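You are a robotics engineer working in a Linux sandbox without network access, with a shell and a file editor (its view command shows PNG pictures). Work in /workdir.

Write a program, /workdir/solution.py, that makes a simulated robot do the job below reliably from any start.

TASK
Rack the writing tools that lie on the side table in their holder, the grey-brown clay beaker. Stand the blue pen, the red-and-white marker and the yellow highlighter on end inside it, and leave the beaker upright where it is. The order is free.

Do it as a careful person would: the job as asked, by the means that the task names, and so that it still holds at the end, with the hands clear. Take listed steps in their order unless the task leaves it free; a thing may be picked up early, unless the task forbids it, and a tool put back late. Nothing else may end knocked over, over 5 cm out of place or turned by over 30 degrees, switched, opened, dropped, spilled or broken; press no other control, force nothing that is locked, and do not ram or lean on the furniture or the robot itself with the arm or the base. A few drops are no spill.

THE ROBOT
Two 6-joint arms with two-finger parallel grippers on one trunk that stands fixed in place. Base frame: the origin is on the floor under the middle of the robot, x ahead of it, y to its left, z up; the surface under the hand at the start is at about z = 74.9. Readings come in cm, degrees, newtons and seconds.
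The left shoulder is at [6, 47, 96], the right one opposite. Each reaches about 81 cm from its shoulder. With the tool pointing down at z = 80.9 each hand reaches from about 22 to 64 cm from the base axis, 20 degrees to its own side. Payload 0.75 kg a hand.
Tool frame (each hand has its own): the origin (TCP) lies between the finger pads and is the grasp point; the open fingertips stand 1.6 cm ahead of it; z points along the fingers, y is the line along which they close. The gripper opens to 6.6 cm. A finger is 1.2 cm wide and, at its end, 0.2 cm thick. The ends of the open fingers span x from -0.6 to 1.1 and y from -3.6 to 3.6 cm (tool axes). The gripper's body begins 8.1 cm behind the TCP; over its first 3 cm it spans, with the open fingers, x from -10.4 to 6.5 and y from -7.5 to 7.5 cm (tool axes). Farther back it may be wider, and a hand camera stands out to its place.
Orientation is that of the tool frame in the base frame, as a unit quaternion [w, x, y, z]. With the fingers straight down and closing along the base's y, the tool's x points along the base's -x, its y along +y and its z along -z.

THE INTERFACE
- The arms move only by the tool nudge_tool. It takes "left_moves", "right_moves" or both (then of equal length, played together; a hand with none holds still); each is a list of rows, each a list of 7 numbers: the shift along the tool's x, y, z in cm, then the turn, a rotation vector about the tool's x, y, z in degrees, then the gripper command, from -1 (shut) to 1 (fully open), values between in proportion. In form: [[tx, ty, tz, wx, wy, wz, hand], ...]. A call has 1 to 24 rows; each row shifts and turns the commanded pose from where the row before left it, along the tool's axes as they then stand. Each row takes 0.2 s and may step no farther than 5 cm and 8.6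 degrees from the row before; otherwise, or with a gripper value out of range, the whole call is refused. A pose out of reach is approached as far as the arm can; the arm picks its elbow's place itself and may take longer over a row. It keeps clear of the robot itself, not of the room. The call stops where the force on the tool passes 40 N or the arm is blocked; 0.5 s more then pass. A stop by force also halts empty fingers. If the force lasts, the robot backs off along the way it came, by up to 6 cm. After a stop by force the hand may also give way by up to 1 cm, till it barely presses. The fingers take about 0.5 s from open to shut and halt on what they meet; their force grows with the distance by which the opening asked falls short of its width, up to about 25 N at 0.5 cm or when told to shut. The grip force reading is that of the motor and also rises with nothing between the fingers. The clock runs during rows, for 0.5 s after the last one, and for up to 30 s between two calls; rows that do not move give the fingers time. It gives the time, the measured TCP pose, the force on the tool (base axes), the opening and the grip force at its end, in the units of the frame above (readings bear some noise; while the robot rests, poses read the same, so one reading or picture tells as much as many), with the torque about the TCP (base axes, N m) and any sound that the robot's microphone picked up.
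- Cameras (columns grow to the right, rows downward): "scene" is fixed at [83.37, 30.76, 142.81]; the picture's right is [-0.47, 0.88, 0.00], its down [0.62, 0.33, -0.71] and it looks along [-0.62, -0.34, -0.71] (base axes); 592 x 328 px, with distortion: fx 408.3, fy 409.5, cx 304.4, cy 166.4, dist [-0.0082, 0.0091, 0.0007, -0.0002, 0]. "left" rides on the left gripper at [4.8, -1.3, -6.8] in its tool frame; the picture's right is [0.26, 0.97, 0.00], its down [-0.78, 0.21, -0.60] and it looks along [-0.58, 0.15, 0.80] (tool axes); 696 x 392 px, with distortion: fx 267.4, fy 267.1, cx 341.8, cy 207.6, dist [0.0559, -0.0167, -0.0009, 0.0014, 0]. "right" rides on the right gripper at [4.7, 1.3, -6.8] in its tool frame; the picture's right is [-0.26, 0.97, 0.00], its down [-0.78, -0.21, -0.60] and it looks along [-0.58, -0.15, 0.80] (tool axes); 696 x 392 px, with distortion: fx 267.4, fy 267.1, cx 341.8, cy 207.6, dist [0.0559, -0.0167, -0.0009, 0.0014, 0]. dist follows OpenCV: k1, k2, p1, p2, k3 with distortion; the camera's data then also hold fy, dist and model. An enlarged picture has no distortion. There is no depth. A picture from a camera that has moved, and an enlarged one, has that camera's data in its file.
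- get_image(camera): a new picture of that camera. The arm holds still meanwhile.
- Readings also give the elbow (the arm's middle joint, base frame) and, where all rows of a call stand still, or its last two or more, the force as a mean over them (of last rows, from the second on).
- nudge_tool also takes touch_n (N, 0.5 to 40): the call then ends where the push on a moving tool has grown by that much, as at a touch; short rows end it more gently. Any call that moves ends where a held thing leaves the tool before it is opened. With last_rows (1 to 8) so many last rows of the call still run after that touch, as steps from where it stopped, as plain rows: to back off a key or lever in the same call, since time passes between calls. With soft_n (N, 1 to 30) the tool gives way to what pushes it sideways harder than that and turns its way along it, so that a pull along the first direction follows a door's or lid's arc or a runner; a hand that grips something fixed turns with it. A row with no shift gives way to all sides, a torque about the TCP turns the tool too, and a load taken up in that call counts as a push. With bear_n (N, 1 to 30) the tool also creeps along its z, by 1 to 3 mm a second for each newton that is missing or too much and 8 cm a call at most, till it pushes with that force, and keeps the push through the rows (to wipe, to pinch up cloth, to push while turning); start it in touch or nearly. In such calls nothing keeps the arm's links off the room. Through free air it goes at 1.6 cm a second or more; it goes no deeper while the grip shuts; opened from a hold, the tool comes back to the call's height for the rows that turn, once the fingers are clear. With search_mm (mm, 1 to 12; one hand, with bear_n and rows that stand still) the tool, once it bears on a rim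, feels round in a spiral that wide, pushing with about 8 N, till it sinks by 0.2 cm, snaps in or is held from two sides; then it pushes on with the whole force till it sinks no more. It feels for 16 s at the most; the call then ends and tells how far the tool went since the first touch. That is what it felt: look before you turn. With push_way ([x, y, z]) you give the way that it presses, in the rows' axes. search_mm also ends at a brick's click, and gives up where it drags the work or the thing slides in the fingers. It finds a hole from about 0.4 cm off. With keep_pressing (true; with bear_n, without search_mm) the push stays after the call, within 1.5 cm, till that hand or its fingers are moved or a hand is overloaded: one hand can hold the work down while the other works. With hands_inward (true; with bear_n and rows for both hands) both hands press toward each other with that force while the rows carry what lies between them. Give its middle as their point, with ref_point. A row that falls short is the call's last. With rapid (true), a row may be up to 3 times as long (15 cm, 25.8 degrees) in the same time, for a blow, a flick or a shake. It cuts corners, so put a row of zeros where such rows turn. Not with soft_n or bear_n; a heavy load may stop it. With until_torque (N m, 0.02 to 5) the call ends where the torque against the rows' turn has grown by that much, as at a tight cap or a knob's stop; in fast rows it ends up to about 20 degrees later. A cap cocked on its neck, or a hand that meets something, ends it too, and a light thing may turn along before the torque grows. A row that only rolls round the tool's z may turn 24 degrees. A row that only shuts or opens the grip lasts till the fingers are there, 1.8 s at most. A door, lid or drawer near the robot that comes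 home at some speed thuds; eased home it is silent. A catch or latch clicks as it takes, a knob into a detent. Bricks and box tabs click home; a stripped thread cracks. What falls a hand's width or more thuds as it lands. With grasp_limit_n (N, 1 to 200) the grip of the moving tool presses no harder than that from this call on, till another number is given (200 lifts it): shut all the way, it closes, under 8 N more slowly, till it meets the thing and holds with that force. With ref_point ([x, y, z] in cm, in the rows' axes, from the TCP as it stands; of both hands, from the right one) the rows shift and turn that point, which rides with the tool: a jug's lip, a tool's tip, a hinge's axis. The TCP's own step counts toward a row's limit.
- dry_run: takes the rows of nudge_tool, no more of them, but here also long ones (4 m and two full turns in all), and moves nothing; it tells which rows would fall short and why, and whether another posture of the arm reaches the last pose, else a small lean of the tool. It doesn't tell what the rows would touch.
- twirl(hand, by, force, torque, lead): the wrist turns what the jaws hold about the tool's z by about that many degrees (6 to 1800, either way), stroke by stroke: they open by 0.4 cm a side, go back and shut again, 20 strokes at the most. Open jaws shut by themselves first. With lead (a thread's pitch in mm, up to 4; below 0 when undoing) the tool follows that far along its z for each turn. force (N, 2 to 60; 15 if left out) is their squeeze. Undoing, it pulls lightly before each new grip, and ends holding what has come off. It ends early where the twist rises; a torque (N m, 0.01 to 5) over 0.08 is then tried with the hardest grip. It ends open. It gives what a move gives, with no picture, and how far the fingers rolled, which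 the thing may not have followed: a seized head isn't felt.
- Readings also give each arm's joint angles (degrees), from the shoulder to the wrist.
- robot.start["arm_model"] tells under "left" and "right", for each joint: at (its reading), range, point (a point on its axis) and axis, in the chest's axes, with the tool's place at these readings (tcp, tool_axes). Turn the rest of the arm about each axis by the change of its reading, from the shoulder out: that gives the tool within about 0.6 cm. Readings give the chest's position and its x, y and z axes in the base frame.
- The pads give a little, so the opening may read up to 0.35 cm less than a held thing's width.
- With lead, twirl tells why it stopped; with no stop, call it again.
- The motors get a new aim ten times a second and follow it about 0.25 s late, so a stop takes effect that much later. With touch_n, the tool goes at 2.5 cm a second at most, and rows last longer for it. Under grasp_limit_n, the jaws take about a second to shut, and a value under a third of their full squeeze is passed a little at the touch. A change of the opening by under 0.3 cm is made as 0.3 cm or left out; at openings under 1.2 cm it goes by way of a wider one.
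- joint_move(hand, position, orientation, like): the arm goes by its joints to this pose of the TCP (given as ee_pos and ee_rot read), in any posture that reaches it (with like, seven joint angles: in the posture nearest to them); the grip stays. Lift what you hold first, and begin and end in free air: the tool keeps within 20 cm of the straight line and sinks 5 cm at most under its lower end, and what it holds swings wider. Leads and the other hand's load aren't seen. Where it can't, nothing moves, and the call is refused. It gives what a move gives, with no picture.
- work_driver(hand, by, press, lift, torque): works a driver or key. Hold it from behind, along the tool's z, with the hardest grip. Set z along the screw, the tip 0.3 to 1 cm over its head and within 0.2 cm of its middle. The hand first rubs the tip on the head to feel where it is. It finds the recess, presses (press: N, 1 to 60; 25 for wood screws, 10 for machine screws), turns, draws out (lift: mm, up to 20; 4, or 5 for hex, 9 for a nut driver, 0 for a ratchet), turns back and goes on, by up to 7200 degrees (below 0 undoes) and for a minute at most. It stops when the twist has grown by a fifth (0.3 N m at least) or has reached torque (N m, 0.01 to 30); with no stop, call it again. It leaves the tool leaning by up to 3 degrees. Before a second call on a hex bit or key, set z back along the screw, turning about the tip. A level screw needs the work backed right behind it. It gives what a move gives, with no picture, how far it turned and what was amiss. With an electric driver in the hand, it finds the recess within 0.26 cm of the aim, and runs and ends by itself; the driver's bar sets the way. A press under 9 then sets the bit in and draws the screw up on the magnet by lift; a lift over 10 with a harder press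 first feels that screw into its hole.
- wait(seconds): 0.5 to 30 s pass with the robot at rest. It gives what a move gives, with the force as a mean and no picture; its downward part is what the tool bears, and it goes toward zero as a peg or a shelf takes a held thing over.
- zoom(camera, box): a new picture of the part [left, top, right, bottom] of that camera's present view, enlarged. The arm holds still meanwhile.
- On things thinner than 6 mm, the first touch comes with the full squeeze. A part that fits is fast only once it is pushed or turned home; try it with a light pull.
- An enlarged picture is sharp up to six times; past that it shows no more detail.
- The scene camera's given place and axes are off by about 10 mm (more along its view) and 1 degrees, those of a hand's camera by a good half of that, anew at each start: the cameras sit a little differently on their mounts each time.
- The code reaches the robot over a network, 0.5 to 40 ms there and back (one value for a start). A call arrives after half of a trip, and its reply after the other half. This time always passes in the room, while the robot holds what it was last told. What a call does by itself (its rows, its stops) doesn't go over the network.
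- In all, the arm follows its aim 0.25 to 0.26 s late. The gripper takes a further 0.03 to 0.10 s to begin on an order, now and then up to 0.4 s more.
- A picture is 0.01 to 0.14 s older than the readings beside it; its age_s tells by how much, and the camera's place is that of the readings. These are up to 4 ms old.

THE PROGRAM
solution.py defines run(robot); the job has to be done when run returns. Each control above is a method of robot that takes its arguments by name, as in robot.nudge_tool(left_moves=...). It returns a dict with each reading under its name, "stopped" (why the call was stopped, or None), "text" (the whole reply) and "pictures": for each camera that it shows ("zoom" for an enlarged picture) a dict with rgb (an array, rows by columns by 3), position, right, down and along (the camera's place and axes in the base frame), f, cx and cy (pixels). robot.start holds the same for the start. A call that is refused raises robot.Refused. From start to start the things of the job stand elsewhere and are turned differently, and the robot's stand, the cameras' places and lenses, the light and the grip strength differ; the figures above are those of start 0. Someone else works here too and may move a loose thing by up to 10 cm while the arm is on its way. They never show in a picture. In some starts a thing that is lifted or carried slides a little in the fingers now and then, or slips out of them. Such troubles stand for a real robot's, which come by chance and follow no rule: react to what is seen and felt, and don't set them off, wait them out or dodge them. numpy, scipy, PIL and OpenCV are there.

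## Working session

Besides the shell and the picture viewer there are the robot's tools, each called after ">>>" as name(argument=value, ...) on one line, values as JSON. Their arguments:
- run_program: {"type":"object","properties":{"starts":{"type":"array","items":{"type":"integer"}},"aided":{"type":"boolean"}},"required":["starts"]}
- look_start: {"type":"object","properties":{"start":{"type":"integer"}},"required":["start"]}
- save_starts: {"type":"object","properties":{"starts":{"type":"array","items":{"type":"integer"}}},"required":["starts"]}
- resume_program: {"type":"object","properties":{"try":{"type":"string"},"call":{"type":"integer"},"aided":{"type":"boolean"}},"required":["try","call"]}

Start 0 reads:
time_s: 0.0
left_ee_pos: [31.96, 15.41, 106.93]
left_ee_rot: [-0.003, 0.0, 1.0, 0.005]
left_contact_force: [0.3, -0.4, -0.2]
left_torque: [0.0, 0.04, -0.04]
left_width: 6.6
left_grasp_force: 0.1
left_joint angles: [50.6, 10.3, 0.0, 75.0, 0.0, 95.4, 50.6]
left_elbow: [13.09, 38.31, 124.39]
right_ee_pos: [33.66, -11.22, 105.09]
right_ee_rot: [-0.004, 0.0, 1.0, -0.005]
right_contact_force: [0.0, -0.2, 0.8]
right_torque: [-0.01, -0.04, -0.02]
right_width: 6.6
right_grasp_force: 0.0
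right_joint angles: [52.3, 19.5, 0.0, 65.3, 0.0, 96.0, 52.3]
right_elbow: [15.5, -34.61, 122.33]
chest position: [-0.01, -0.01, 95.99]
chest axes: [[1.0, 0.0, 0.0], [0.0, 1.0, 0.0], [0.0, 0.0, 1.0]]
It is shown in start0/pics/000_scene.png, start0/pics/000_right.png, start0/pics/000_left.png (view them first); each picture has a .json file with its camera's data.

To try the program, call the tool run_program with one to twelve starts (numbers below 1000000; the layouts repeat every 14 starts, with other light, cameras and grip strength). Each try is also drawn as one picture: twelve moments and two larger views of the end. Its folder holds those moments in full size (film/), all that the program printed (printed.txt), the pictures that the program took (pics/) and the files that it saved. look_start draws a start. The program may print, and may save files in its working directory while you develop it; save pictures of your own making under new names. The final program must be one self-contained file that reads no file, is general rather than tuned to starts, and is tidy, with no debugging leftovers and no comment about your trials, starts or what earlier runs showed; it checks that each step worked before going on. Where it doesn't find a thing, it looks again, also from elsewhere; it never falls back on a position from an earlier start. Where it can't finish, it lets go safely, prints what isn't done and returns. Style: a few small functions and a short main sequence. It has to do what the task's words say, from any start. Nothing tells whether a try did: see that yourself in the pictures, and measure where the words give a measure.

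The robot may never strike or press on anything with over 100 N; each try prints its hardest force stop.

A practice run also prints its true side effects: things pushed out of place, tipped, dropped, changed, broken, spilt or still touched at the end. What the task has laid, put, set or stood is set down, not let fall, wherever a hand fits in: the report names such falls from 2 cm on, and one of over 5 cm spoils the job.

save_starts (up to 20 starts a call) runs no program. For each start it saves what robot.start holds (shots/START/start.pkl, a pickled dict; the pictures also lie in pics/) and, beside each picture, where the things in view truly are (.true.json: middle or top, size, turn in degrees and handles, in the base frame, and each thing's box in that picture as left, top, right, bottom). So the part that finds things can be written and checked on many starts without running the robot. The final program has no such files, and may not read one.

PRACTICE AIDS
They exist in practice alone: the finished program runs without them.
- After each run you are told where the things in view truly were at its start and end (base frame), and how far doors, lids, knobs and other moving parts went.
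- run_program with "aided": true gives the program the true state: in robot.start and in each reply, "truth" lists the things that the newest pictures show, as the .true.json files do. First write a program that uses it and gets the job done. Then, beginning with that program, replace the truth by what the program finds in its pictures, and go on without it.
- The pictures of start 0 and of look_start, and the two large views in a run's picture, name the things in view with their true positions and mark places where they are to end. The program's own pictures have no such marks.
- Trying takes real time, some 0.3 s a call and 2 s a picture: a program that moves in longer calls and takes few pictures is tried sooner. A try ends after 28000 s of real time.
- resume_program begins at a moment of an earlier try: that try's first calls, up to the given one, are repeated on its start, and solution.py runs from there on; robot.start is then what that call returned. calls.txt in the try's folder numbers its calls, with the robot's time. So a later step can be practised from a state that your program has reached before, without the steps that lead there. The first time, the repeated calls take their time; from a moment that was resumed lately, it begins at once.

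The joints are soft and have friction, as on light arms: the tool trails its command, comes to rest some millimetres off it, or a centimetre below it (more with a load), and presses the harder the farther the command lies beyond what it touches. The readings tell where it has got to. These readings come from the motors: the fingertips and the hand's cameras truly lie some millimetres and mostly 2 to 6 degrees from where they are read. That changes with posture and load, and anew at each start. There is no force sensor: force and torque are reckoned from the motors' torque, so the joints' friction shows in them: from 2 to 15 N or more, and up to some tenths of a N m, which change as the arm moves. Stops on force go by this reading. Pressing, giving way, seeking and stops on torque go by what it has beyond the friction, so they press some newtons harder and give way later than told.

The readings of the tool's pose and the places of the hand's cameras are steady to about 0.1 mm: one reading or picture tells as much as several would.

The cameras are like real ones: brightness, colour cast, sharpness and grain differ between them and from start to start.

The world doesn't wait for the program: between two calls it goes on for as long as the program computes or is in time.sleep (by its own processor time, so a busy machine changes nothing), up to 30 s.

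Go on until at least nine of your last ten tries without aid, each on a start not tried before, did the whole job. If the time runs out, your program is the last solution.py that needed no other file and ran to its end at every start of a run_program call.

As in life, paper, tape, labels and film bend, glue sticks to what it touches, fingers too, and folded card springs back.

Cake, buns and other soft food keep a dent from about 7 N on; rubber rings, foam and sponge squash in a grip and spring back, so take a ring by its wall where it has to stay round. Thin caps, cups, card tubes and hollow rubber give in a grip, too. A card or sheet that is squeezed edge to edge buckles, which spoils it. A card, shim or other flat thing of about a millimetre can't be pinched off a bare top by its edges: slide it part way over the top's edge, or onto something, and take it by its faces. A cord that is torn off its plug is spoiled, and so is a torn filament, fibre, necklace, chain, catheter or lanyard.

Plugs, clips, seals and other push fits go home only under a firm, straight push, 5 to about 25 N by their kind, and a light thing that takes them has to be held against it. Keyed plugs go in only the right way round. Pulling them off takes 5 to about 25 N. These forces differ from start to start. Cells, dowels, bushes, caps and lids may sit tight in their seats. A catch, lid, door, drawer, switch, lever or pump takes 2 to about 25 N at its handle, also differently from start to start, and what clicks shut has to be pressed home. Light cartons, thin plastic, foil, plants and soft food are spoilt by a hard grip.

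```bash
cd /workdir; ls -laR . | head -50; cat start0/pics/*.json; nproc; python3 -c "import cv2, scipy, numpy; print(cv2.__version__, scipy.__version__, numpy.__version__)"
```

```text
.:
total 16
drwxr-xr-x  4 agent agent 4096 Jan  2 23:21 .
drwxr-xr-x 22 root  root  4096 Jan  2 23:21 ..
drwxr-xr-x  2 agent agent 4096 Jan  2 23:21 pics
drwxr-xr-x  3 agent agent 4096 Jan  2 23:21 start0

./pics:
total 8
drwxr-xr-x 2 agent agent 4096 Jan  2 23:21 .
drwxr-xr-x 4 agent agent 4096 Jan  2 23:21 ..

./start0:
total 12
drwxr-xr-x 3 agent agent 4096 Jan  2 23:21 .
drwxr-xr-x 4 agent agent 4096 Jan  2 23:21 ..
drwxr-xr-x 2 agent agent 4096 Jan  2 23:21 pics

./start0/pics:
total 840
drwxr-xr-x 2 agent agent   4096 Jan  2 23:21 .
drwxr-xr-x 3 agent agent   4096 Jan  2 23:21 ..
-rw-r--r-- 1 agent agent    275 Jan  1  1970 000_left.json
-rw-r--r-- 1 agent agent 284355 Jan  1  1970 000_left.png
-rw-r--r-- 1 agent agent    276 Jan  1  1970 000_right.json
-rw-r--r-- 1 agent agent 302430 Jan  1  1970 000_right.png
-rw-r--r-- 1 agent agent    275 Jan  1  1970 000_scene.json
-rw-r--r-- 1 agent agent 249454 Jan  1  1970 000_scene.png
{"position": [27.18, 14.23, 113.77], "right": [-0.2568, 0.9664, 0.0112], "down": [0.7793, 0.2002, 0.5937], "along": [0.5715, 0.1613, -0.8046], "f": 267.4, "cx": 341.8, "cy": 207.6, "fy": 267.1, "dist": [0.0559, -0.0167, -0.0009, 0.0014, 0], "model": "radial", "age_s": 0.039}{"position": [28.97, -9.91, 111.84], "right": [0.2562, 0.9665, -0.0127], "down": [0.7809, -0.1992, 0.592], "along": [0.5698, -0.1615, -0.8058], "f": 267.4, "cx": 341.8, "cy": 207.6, "fy": 267.1, "dist": [0.0559, -0.0167, -0.0009, 0.0014, 0], "model": "radial", "age_s": 0.031}{"position": [83.37, 30.76, 142.81], "right": [-0.4739, 0.8806, 0.0], "down": [0.6215, 0.3345, -0.7084], "along": [-0.6238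, -0.3357, -0.7058], "f": 408.3, "cx": 304.4, "cy": 166.4, "fy": 409.5, "dist": [-0.0082, 0.0091, 0.0007, -0.0002, 0], "model": "radial", "age_s": 0.062}2
4.12.0 1.16.1 2.3.5
```

View /workdir/start0/pics/000_scene.png

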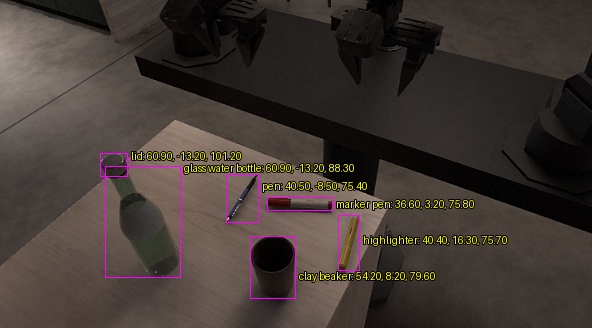

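View /workdir/start0/pics/000_right.png

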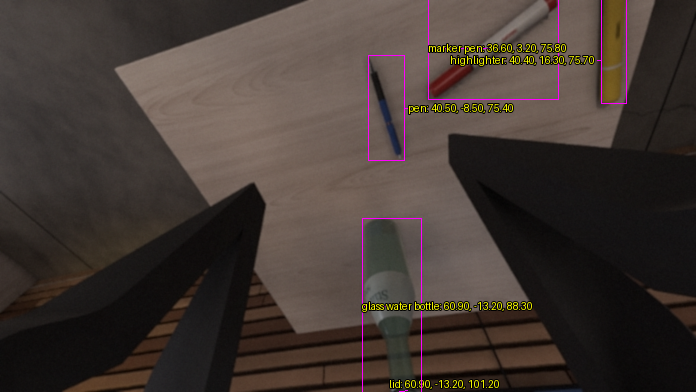

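View /workdir/start0/pics/000_left.png

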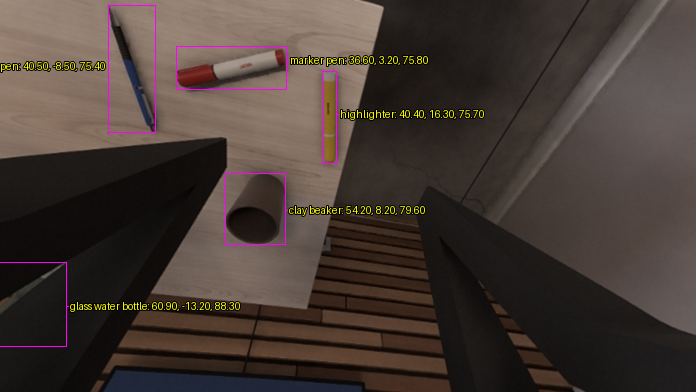

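>>> save_starts(starts=[0,1,2,3,4,5,6,7,8,9,10,11,12,13,14,15,16,17,18,19])

```text
shots/0: start.pkl, pics/000_scene.true.json, pics/000_right.true.json, pics/000_left.true.json
shots/1: start.pkl, pics/000_scene.true.json, pics/000_right.true.json, pics/000_left.true.json
shots/2: start.pkl, pics/000_scene.true.json, pics/000_right.true.json, pics/000_left.true.json
shots/3: start.pkl, pics/000_scene.true.json, pics/000_right.true.json, pics/000_left.true.json
shots/4: start.pkl, pics/000_scene.true.json, pics/000_right.true.json, pics/000_left.true.json
shots/5: start.pkl, pics/000_scene.true.json, pics/000_right.true.json, pics/000_left.true.json
shots/6: start.pkl, pics/000_scene.true.json, pics/000_right.true.json, pics/000_left.true.json
shots/7: start.pkl, pics/000_scene.true.json, pics/000_right.true.json, pics/000_left.true.json
shots/8: start.pkl, pics/000_scene.true.json, pics/000_right.true.json, pics/000_left.true.json
shots/9: start.pkl, pics/000_scene.true.json, pics/000_right.true.json, pics/000_left.true.json
shots/10: start.pkl, pics/000_scene.true.json, pics/000_right.true.json, pics/000_left.true.json
shots/11: start.pkl, pics/000_scene.true.json, pics/000_right.true.json, pics/000_left.true.json
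shots/12: start.pkl, pics/000_scene.true.json, pics/000_right.true.json, pics/000_left.true.json
shots/13: start.pkl, pics/000_scene.true.json, pics/000_right.true.json, pics/000_left.true.json
shots/14: start.pkl, pics/000_scene.true.json, pics/000_right.true.json, pics/000_left.true.json
shots/15: start.pkl, pics/000_scene.true.json, pics/000_right.true.json, pics/000_left.true.json
shots/16: start.pkl, pics/000_scene.true.json, pics/000_right.true.json, pics/000_left.true.json
shots/17: start.pkl, pics/000_scene.true.json, pics/000_right.true.json, pics/000_left.true.json
shots/18: start.pkl, pics/000_scene.true.json, pics/000_right.true.json, pics/000_left.true.json
shots/19: start.pkl, pics/000_scene.true.json, pics/000_right.true.json, pics/000_left.true.json
```

```bash
cd /workdir; cat shots/0/pics/000_scene.true.json; echo; python3 -c "
import pickle
s=pickle.load(open('shots/0/start.pkl','rb'))
for k,v in s.items():
    if k=='pictures':
        for c,p in v.items(): print(c,{a:(b.shape if a=='rgb' else b) for a,b in p.items()})
    else: print(k,repr(v))
"
python3 -c "
import cv2,numpy as np
for cam in ['scene','left','right']:
  for part in range(2):
    ims=[cv2.imread(f'shots/{i}/pics/000_{cam}.png') for i in range(part*9,part*9+9)]
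    for i,im in enumerate(ims): cv2.putText(im,str(i+part*9),(5,20),0,0.7,(0,255,255),2)
    cv2.imwrite(f'pics/m_{cam}{part}.png',np.vstack([np.hstack(ims[i*3:i*3+3]) for i in range(3)]))
"
```

```text
{"time_s": 0.0, "things": [{"name": "pen", "centre": [40.5, -8.5, 75.4], "size": [14.2, 1.2, 1.0], "yaw": -173.0, "tilt": 0, "foot_top_z": [74.9, 75.9], "box": [226, 174, 258, 222]}, {"name": "clay beaker", "centre": [54.2, 8.2, 79.6], "size": [7.4, 7.2, 9.5], "yaw": 111.0, "tilt": 0, "foot_top_z": [74.9, 84.4], "box": [250, 236, 295, 298]}, {"name": "marker pen", "centre": [36.6, 3.2, 75.8], "size": [13.5, 2.0, 1.8], "yaw": -66.0, "tilt": 0, "foot_top_z": [74.9, 76.7], "box": [267, 197, 332, 210]}, {"name": "highlighter", "centre": [40.4, 16.3, 75.7], "size": [12.2, 1.7, 1.7], "yaw": 11.0, "tilt": 0, "foot_top_z": [74.9, 76.6], "box": [338, 215, 359, 270]}, {"name": "lid", "centre": [60.9, -13.2, 101.2], "size": [3.2, 3.2, 1.6], "yaw": -20.0, "tilt": 0, "foot_top_z": [100.4, 102.0], "box": [100, 153, 127, 176]}, {"name": "glass water bottle", "centre": [60.9, -13.2, 88.3], "size": [6.8, 6.8, 26.8], "yaw": -20.0, "tilt": 0, "foot_top_z": [74.9, 101.7], "box": [105, 166, 180, 277]}]}
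stopped None
text 'time_s: 0.0\nleft_ee_pos: [31.96, 15.41, 106.93]\nleft_ee_rot: [-0.003, 0.0, 1.0, 0.005]\nleft_contact_force: [0.3, -0.4, -0.2]\nleft_torque: [0.0, 0.04, -0.04]\nleft_width: 6.6\nleft_grasp_force: 0.1\nleft_joint angles: [50.6, 10.3, 0.0, 75.0, 0.0, 95.4, 50.6]\nleft_elbow: [13.09, 38.31, 124.39]\nright_ee_pos: [33.66, -11.22, 105.09]\nright_ee_rot: [-0.004, 0.0, 1.0, -0.005]\nright_contact_force: [0.0, -0.2, 0.8]\nright_torque: [-0.01, -0.04, -0.02]\nright_width: 6.6\nright_grasp_force: 0.0\nright_joint angles: [52.3, 19.5, 0.0, 65.3, 0.0, 96.0, 52.3]\nright_elbow: [15.5, -34.61, 122.33]\nchest position: [-0.01, -0.01, 95.99]\nchest axes: [[1.0, 0.0, 0.0], [0.0, 1.0, 0.0], [0.0, 0.0, 1.0]]'
time_s 0.0
left_ee_pos [31.96, 15.41, 106.93]
left_ee_rot [-0.003, 0.0, 1.0, 0.005]
left_contact_force [0.3, -0.4, -0.2]
left_torque [0.0, 0.04, -0.04]
left_width 6.6
left_grasp_force 0.1
left_joint angles [50.6, 10.3, 0.0, 75.0, 0.0, 95.4, 50.6]
left_elbow [13.09, 38.31, 124.39]
right_ee_pos [33.66, -11.22, 105.09]
right_ee_rot [-0.004, 0.0, 1.0, -0.005]
right_contact_force [0.0, -0.2, 0.8]
right_torque [-0.01, -0.04, -0.02]
right_width 6.6
right_grasp_force 0.0
right_joint angles [52.3, 19.5, 0.0, 65.3, 0.0, 96.0, 52.3]
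right_elbow [15.5, -34.61, 122.33]
chest position [-0.01, -0.01, 95.99]
chest axes [[1.0, 0.0, 0.0], [0.0, 1.0, 0.0], [0.0, 0.0, 1.0]]
scene {'position': array([ 83.37,  30.76, 142.81]), 'right': array([-0.4739,  0.8806,  0.    ]), 'down': array([ 0.6215,  0.3345, -0.7084]), 'along': array([-0.6238, -0.3357, -0.7058]), 'f': 408.3, 'cx': 304.4, 'cy': 166.4, 'fy': 409.5, 'dist': array([-0.0082,  0.0091,  0.0007, -0.0002,  0.    ]), 'model': 'radial', 'age_s': 0.062, 'rgb': (328, 592, 3)}
right {'position': array([ 28.97,  -9.91, 111.84]), 'right': array([ 0.2562,  0.9665, -0.0127]), 'down': array([ 0.7809, -0.1992,  0.592 ]), 'along': array([ 0.5698, -0.1615, -0.8058]), 'f': 267.4, 'cx': 341.8, 'cy': 207.6, 'fy': 267.1, 'dist': array([ 0.0559, -0.0167, -0.0009,  0.0014,  0.    ]), 'model': 'radial', 'age_s': 0.031, 'rgb': (392, 696, 3)}
left {'position': array([ 27.18,  14.23, 113.77]), 'right': array([-0.2568,  0.9664,  0.0112]), 'down': array([0.7793, 0.2002, 0.5937]), 'along': array([ 0.5715,  0.1613, -0.8046]), 'f': 267.4, 'cx': 341.8, 'cy': 207.6, 'fy': 267.1, 'dist': array([ 0.0559, -0.0167, -0.0009,  0.0014,  0.    ]), 'model': 'radial', 'age_s': 0.039, 'rgb': (392, 696, 3)}
arm_model {'left': {'at': [50.63, 10.31, 0.0, 75.0, -0.04, 95.37, 50.59], 'range': [[-175.0, 175.0], [-104.0, 70.0], [0.0, 0.0], [2.0, 178.0], [-175.0, 175.0], [-105.0, 126.0], [-175.0, 175.0]], 'point': [[6.0, 47.0, -4.81], [6.0, 47.0, 0.0], [6.0, 47.0, 0.0], [13.12, 38.32, 28.45], [25.77, 22.91, 30.09], [32.09, 15.21, 30.9], [32.02, 15.31, 20.43]], 'axis': [[0.0, 0.0, -1.0], [0.7731, 0.6343, 0.0], [0.0, 0.0, 0.0], [0.7731, 0.6343, 0.0], [-0.6322, 0.7705, -0.0818], [0.773, 0.6344, 0.0007], [0.0069, -0.0096, 0.9999]], 'slides': [False, False, False, False, False, False, False], 'tcp': [31.96, 15.4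, 10.93], 'tool_axes': [[-1.0, -0.0002, 0.0061], [-0.0001, 1.0, 0.0096], [-0.0061, 0.0096, -0.9999]]}, 'right': {'at': [52.31, 19.46, 0.0, 65.29, 0.04, 96.05, 52.31], 'range': [[-175.0, 175.0], [-104.0, 70.0], [0.0, 0.0], [2.0, 178.0], [-175.0, 175.0], [-105.0, 126.0], [-175.0, 175.0]], 'point': [[6.0, -47.0, -4.8], [6.0, -47.0, 0.0], [6.0, -47.0, 0.0], [15.54, -34.65, 26.3], [27.72, -18.89, 28.13], [33.81, -11.01, 29.05], [33.71, -11.12, 18.57]], 'axis': [[0.0, 0.0, 1.0], [-0.7914, 0.6113, 0.0], [0.0, 0.0, 0.0], [-0.7914, 0.6113, 0.0], [0.6088, 0.788, 0.0915], [-0.7914, 0.6113, 0.0007], [-0.009, -0.0106, -0.9999]], 'slides': [False, False, False, False, False, False, False], 'tcp': [33.63, -11.22, 9.07], 'tool_axes': [[-1.0, 0.0008, 0.0082], [0.0007, 0.9999, -0.0106], [-0.0082, -0.0106, -0.9999]]}}
```

View /workdir/pics/m_scene0.png

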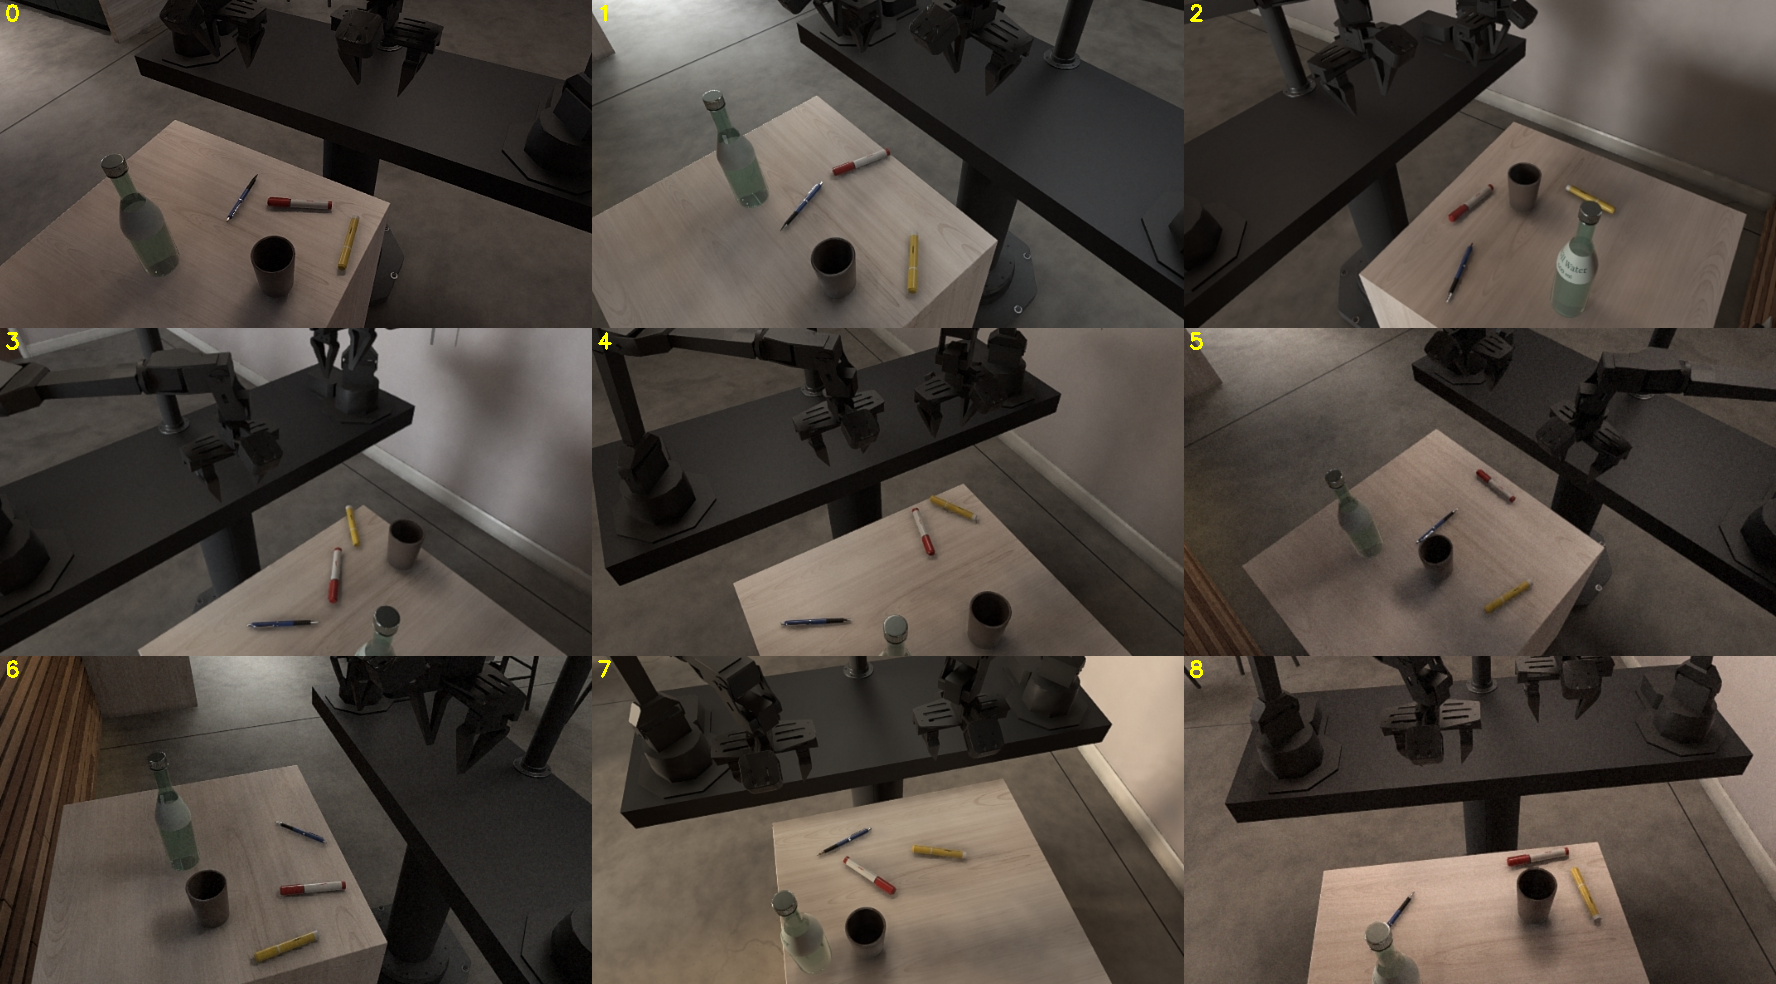

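View /workdir/pics/m_scene1.png

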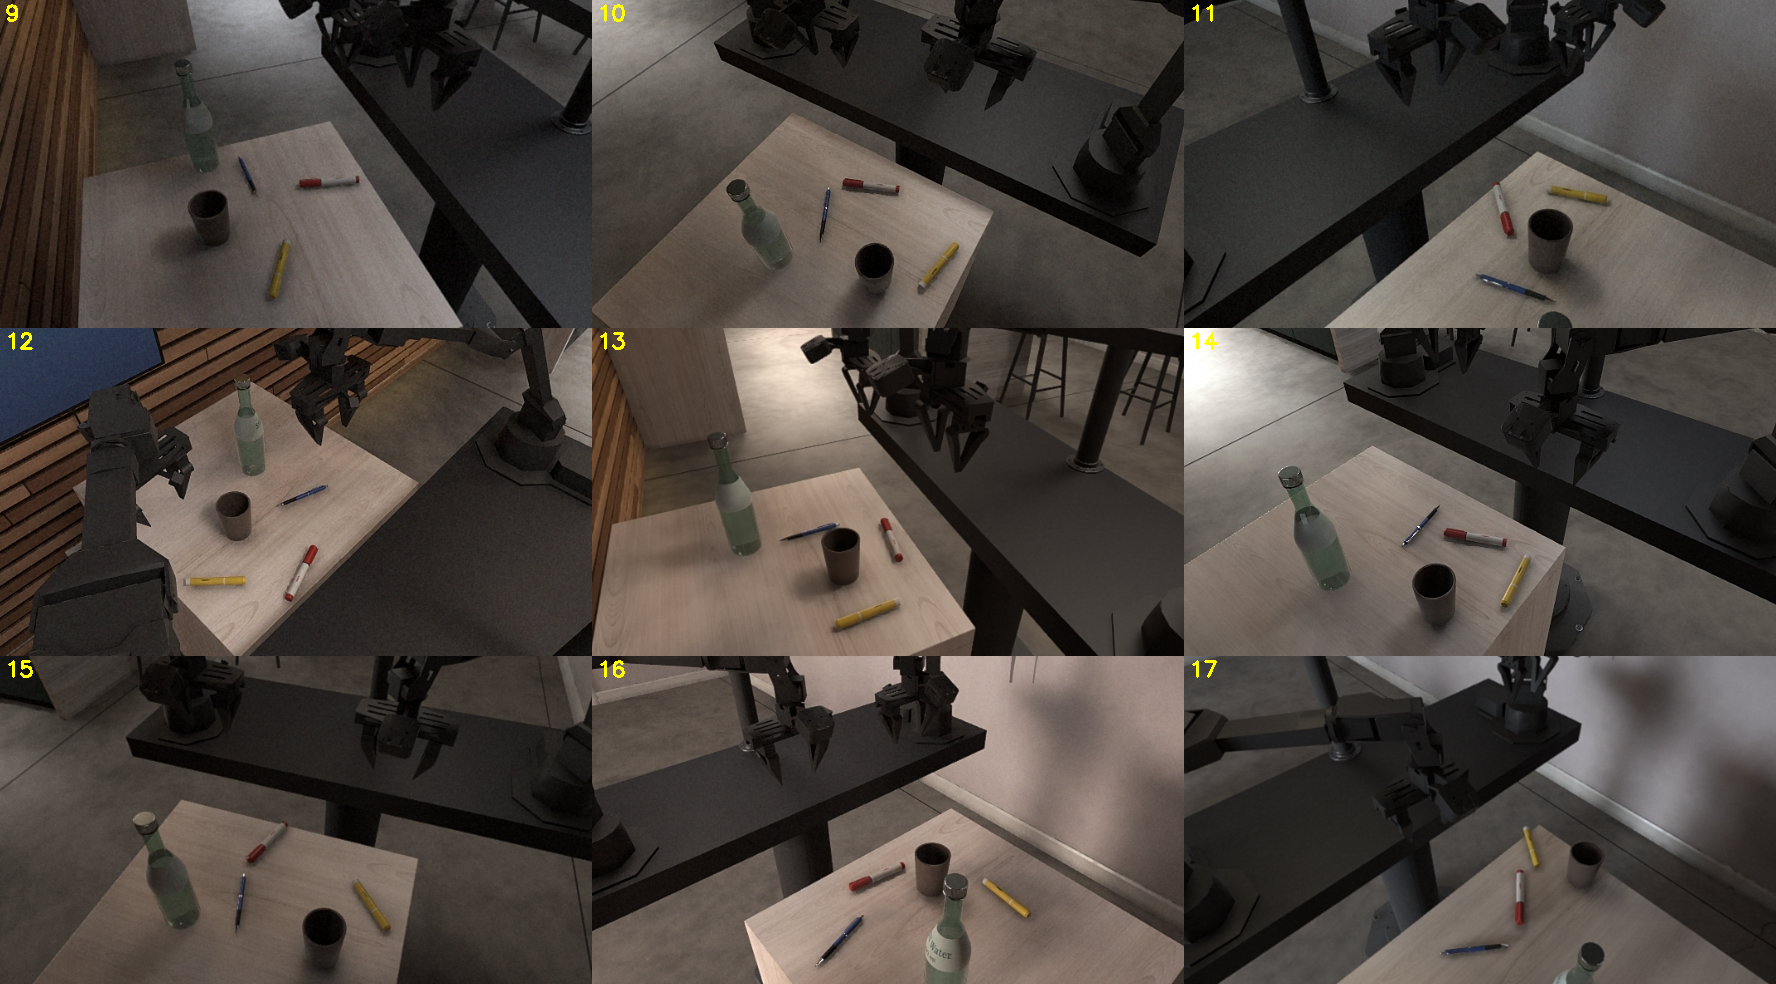

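View /workdir/pics/m_left0.png

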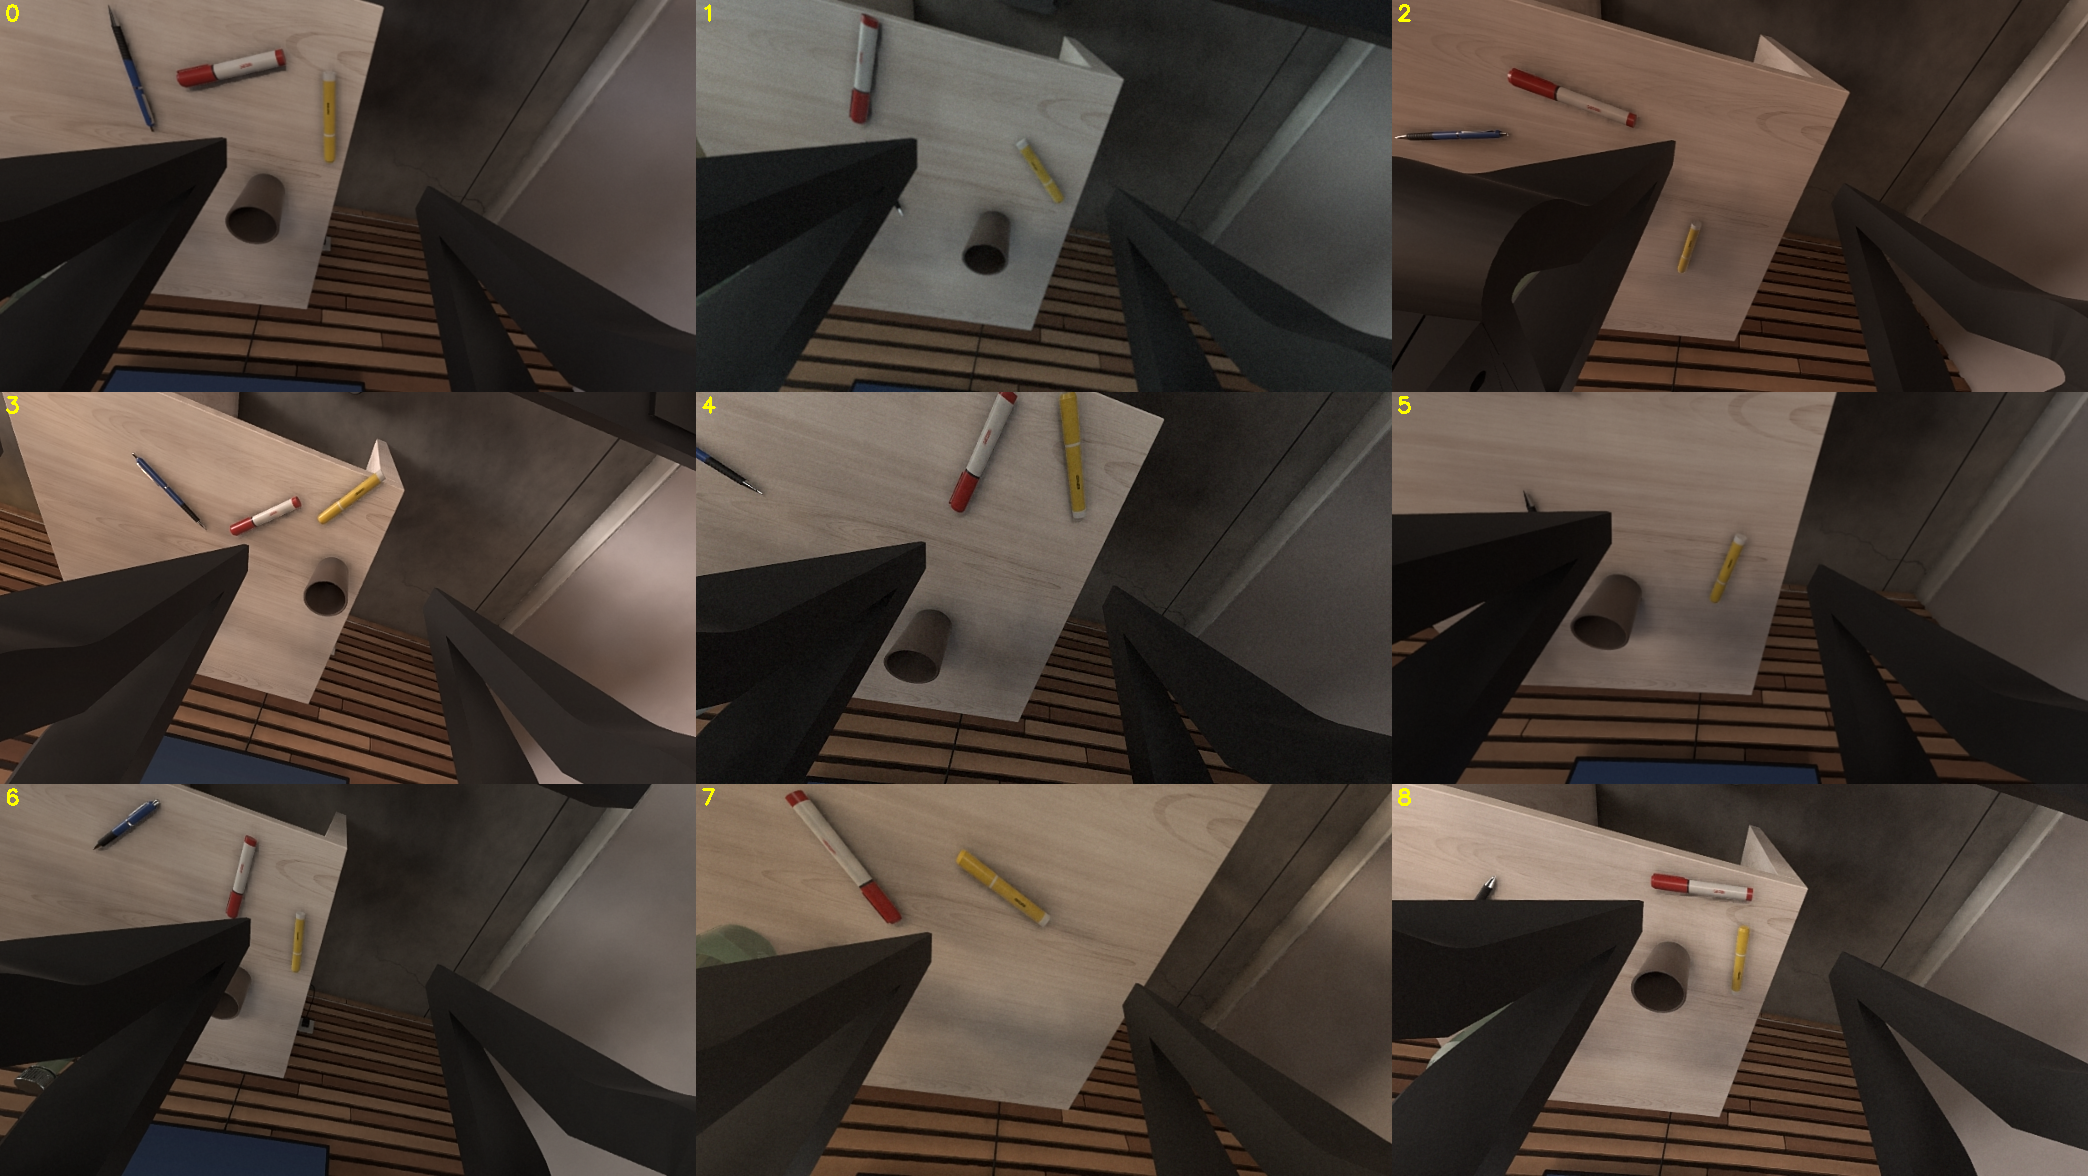

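```bash
cd /workdir; cat > truth.py <<'E'
import json,pickle,glob
def truth(i):
    T={}
    for f in glob.glob(f'/workdir/shots/{i}/pics/*.true.json'):
        for t in json.load(open(f))['things']: T[t['name']]=t
    return T
def start(i): return pickle.load(open(f'/workdir/shots/{i}/start.pkl','rb'))
E
python3 -c "
from truth import *
import numpy as np, cv2
tiles=[]
for i in range(20):
    T=truth(i); s=start(i)
    print(i,' | '.join(f\"{n[:4]} {T[n]['centre']} {T[n]['yaw']:.0f}\" for n in sorted(T) if n!='lid'), T['clay beaker']['size'],T['pen']['foot_top_z'], s['chest position'], s['arm_model']['left']['point'][1],s['left_ee_pos'],s['right_ee_pos'])
    im=np.full((330,400,3),255,np.uint8)
    P=lambda x,y:(int(200-y*5),int(400-x*5))
    for n,t in T.items():
        c=t['centre']
        if n in('clay beaker','glass water bottle'): cv2.circle(im,P(*c[:2]),int(t['size'][0]*2.5),(0,0,0) if n[0]=='c' else (0,160,0),2)
        elif n!='lid':
            a=np.radians(t['yaw']);L=t['size'][0]/2
            cv2.line(im,P(c[0]-L*np.cos(a),c[1]-L*np.sin(a)),P(c[0]+L*np.cos(a),c[1]+L*np.sin(a)),{'p':(255,0,0),'m':(0,0,255),'h':(0,200,220)}[n[0]],int(t['size'][1]*5))
    cv2.putText(im,str(i),(5,20),0,0.7,(0,0,0),2);cv2.rectangle(im,(0,0),(399,329),(0,0,0),1)
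    tiles.append(im)
cv2.imwrite('pics/layouts.png',np.vstack([np.hstack(tiles[i*5:i*5+5]) for i in range(4)]))
"
```

```text
0 clay [54.2, 8.2, 79.6] 111 | glas [60.9, -13.2, 88.3] -20 | high [40.4, 16.3, 75.7] 11 | mark [36.6, 3.2, 75.8] -66 | pen [40.5, -8.5, 75.4] -173 [7.4, 7.2, 9.5] [74.9, 75.9] [-0.01, -0.01, 95.99] [6.0, 47.0, 0.0] [31.96, 15.41, 106.93] [33.66, -11.22, 105.09]
1 clay [54.9, 6.0, 79.6] 99 | glas [56.1, -22.2, 88.3] -20 | high [42.3, 12.3, 75.7] 44 | mark [33.6, -13.5, 75.8] -15 | pen [50.1, -12.8, 75.4] 18 [7.4, 7.2, 9.5] [74.9, 75.9] [0.02, 0.0, 96.0] [6.0, 47.0, 0.0] [27.59, 9.09, 107.76] [31.56, -16.03, 105.1]
2 clay [49.6, 4.5, 79.6] 125 | high [62.4, 13.9, 75.7] -5 | mark [40.0, -2.5, 75.8] -98 | pen [48.5, -18.4, 75.4] -74 [7.4, 7.2, 9.5] [74.9, 75.9] [-0.01, -0.0, 96.0] [6.0, 47.0, 0.0] [32.01, 15.18, 102.9] [30.98, -17.25, 109.23]
3 clay [49.6, 18.5, 79.6] -64 | glas [65.9, -8.5, 88.3] -20 | high [35.7, 17.2, 75.7] -35 | mark [43.4, 4.4, 75.8] -47 | pen [45.5, -11.0, 75.4] 53 [7.4, 7.2, 9.5] [74.9, 75.9] [-0.01, -0.0, 96.0] [6.0, 47.0, 0.0] [30.24, 18.55, 113.17] [33.96, -10.11, 102.84]
4 clay [62.7, -1.5, 79.6] 69 | glas [65.2, -22.2, 88.3] -20 | high [33.1, 12.1, 75.7] -152 | mark [35.6, 1.8, 75.8] -16 | pen [44.4, -28.3, 75.4] 63 [7.4, 7.2, 9.5] [74.9, 75.9] [-0.0, 0.01, 96.0] [6.0, 47.0, 0.0] [34.63, 7.67, 102.87] [32.49, -14.12, 103.03]
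5 clay [57.7, -5.5, 79.6] 147 | glas [65.2, -22.2, 88.3] -20 | high [52.1, 10.8, 75.7] -15 | mark [31.2, -11.9, 75.8] -92 | pen [50.2, -14.1, 75.4] 180 [7.4, 7.2, 9.5] [74.9, 75.9] [-0.0, 0.0, 95.99] [6.0, 47.0, 0.0] [33.75, 10.89, 102.92] [30.99, -17.15, 107.06]
6 clay [61.9, 14.6, 79.6] -17 | glas [65.9, -1.9, 88.3] -20 | high [50.0, 25.6, 75.7] 6 | mark [41.4, 14.2, 75.8] -10 | pen [38.9, -2.8, 75.4] -47 [7.4, 7.2, 9.5] [74.9, 75.9] [0.0, 0.01, 95.98] [6.0, 47.0, 0.0] [30.19, 29.04, 116.05] [28.73, -3.78, 108.04]
7 clay [55.8, -13.5, 79.6] -112 | glas [55.9, -24.2, 88.3] -20 | high [39.5, 6.4, 75.7] -112 | mark [41.6, -10.3, 75.8] 40 | pen [31.4, -14.0, 75.4] -73 [7.4, 7.2, 9.5] [74.9, 75.9] [0.0, -0.0, 95.98] [6.0, 47.0, 0.0] [34.63, 7.55, 102.84] [34.99, -22.89, 103.01]
8 clay [47.1, 2.3, 79.6] -180 | glas [62.7, -22.2, 88.3] -20 | high [45.0, 13.3, 75.7] -173 | mark [34.7, 5.6, 75.8] -84 | pen [45.7, -24.9, 75.4] 144 [7.4, 7.2, 9.5] [74.9, 75.9] [0.01, 0.01, 96.0] [6.0, 47.0, 0.0] [27.89, 8.23, 107.1] [33.12, -12.64, 102.91]
9 clay [62.8, -3.4, 79.6] -31 | glas [60.9, -24.9, 88.3] -20 | high [52.9, 8.9, 75.7] 60 | mark [35.8, -8.7, 75.8] -14 | pen [52.7, -17.1, 75.4] 94 [7.4, 7.2, 9.5] [74.9, 75.9] [-0.0, 0.0, 95.99] [6.0, 47.0, 0.0] [28.12, 7.22, 108.41] [31.62, -16.02, 102.93]
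10 clay [49.3, 15.1, 79.6] 104 | glas [55.9, -5.7, 88.3] -20 | high [40.2, 25.0, 75.7] 170 | mark [31.1, 2.0, 75.8] -67 | pen [42.8, -3.1, 75.4] 29 [7.4, 7.2, 9.5] [74.9, 75.9] [0.01, -0.01, 96.01] [6.0, 47.0, 0.0] [29.08, 20.23, 112.72] [28.04, -7.34, 107.49]
11 clay [46.1, 0.2, 79.6] 176 | glas [60.9, -23.7, 88.3] -20 | high [41.7, 17.6, 75.7] 24 | mark [32.5, 4.7, 75.8] -39 | pen [45.5, -8.2, 75.4] 18 [7.4, 7.2, 9.5] [74.9, 75.9] [0.01, 0.01, 96.0] [6.0, 47.0, 0.0] [36.85, 19.9, 102.96] [28.21, -6.97, 107.03]
12 clay [43.7, 10.5, 79.6] 136 | glas [55.9, -5.4, 88.3] -20 | high [36.9, 22.4, 75.7] -135 | mark [25.3, 8.7, 75.8] -70 | pen [39.9, -6.9, 75.4] 71 [7.4, 7.2, 9.5] [74.9, 75.9] [0.0, 0.0, 96.0] [6.0, 47.0, 0.0] [38.89, 26.91, 102.99] [28.92, -2.57, 106.44]
13 clay [44.1, 3.0, 79.6] 177 | glas [60.9, -13.9, 88.3] -20 | high [43.3, 14.5, 75.7] 1 | mark [31.1, -2.5, 75.8] -99 | pen [47.0, -12.5, 75.4] 1 [7.4, 7.2, 9.5] [74.9, 75.9] [0.01, 0.01, 96.0] [6.0, 47.0, 0.0] [30.93, 17.4, 107.88] [31.77, -15.61, 102.89]
14 clay [54.2, 8.2, 79.6] 111 | glas [60.9, -13.2, 88.3] -20 | high [40.4, 16.3, 75.7] 11 | mark [36.6, 3.2, 75.8] -66 | pen [40.5, -8.5, 75.4] -173 [7.4, 7.2, 9.5] [74.9, 75.9] [-0.01, 0.01, 96.0] [6.0, 47.0, 0.0] [37.07, 19.5, 103.0] [27.72, -8.63, 108.34]
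15 clay [54.9, 6.0, 79.6] 99 | glas [56.1, -22.2, 88.3] -20 | high [42.3, 12.3, 75.7] 44 | mark [33.6, -13.5, 75.8] -15 | pen [50.1, -12.8, 75.4] 18 [7.4, 7.2, 9.5] [74.9, 75.9] [0.02, -0.01, 95.98] [6.0, 47.0, 0.0] [33.52, 11.53, 102.89] [35.74, -21.67, 106.34]
16 clay [49.6, 4.5, 79.6] 125 | glas [69.5, -12.2, 88.3] -20 | high [62.4, 13.9, 75.7] -5 | mark [40.0, -2.5, 75.8] -98 | pen [48.5, -18.4, 75.4] -74 [7.4, 7.2, 9.5] [74.9, 75.9] [0.0, 0.0, 95.99] [6.0, 47.0, 0.0] [33.3, 12.07, 102.89] [32.38, -14.42, 102.97]
17 clay [49.6, 18.5, 79.6] -64 | glas [65.9, -8.5, 88.3] -20 | high [35.7, 17.2, 75.7] -35 | mark [43.4, 4.4, 75.8] -47 | pen [45.5, -11.0, 75.4] 53 [7.4, 7.2, 9.5] [74.9, 75.9] [-0.0, 0.01, 96.01] [6.0, 47.0, 0.0] [27.98, 21.76, 112.68] [33.86, -10.39, 102.81]
18 clay [62.7, -1.5, 79.6] 69 | glas [65.2, -22.2, 88.3] -20 | high [33.1, 12.1, 75.7] -152 | mark [35.6, 1.8, 75.8] -16 | pen [44.4, -28.3, 75.4] 63 [7.4, 7.2, 9.5] [74.9, 75.9] [0.02, 0.0, 96.0] [6.0, 47.0, 0.0] [32.92, 13.23, 102.95] [31.65, -15.97, 109.35]
19 clay [57.7, -5.5, 79.6] 147 | glas [65.2, -22.2, 88.3] -20 | high [52.1, 10.8, 75.7] -15 | mark [31.2, -11.9, 75.8] -92 | pen [50.2, -14.1, 75.4] 180 [7.4, 7.2, 9.5] [74.9, 75.9] [-0.01, 0.01, 96.0] [6.0, 47.0, 0.0] [32.96, 13.04, 102.9] [36.89, -19.73, 102.86]
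```

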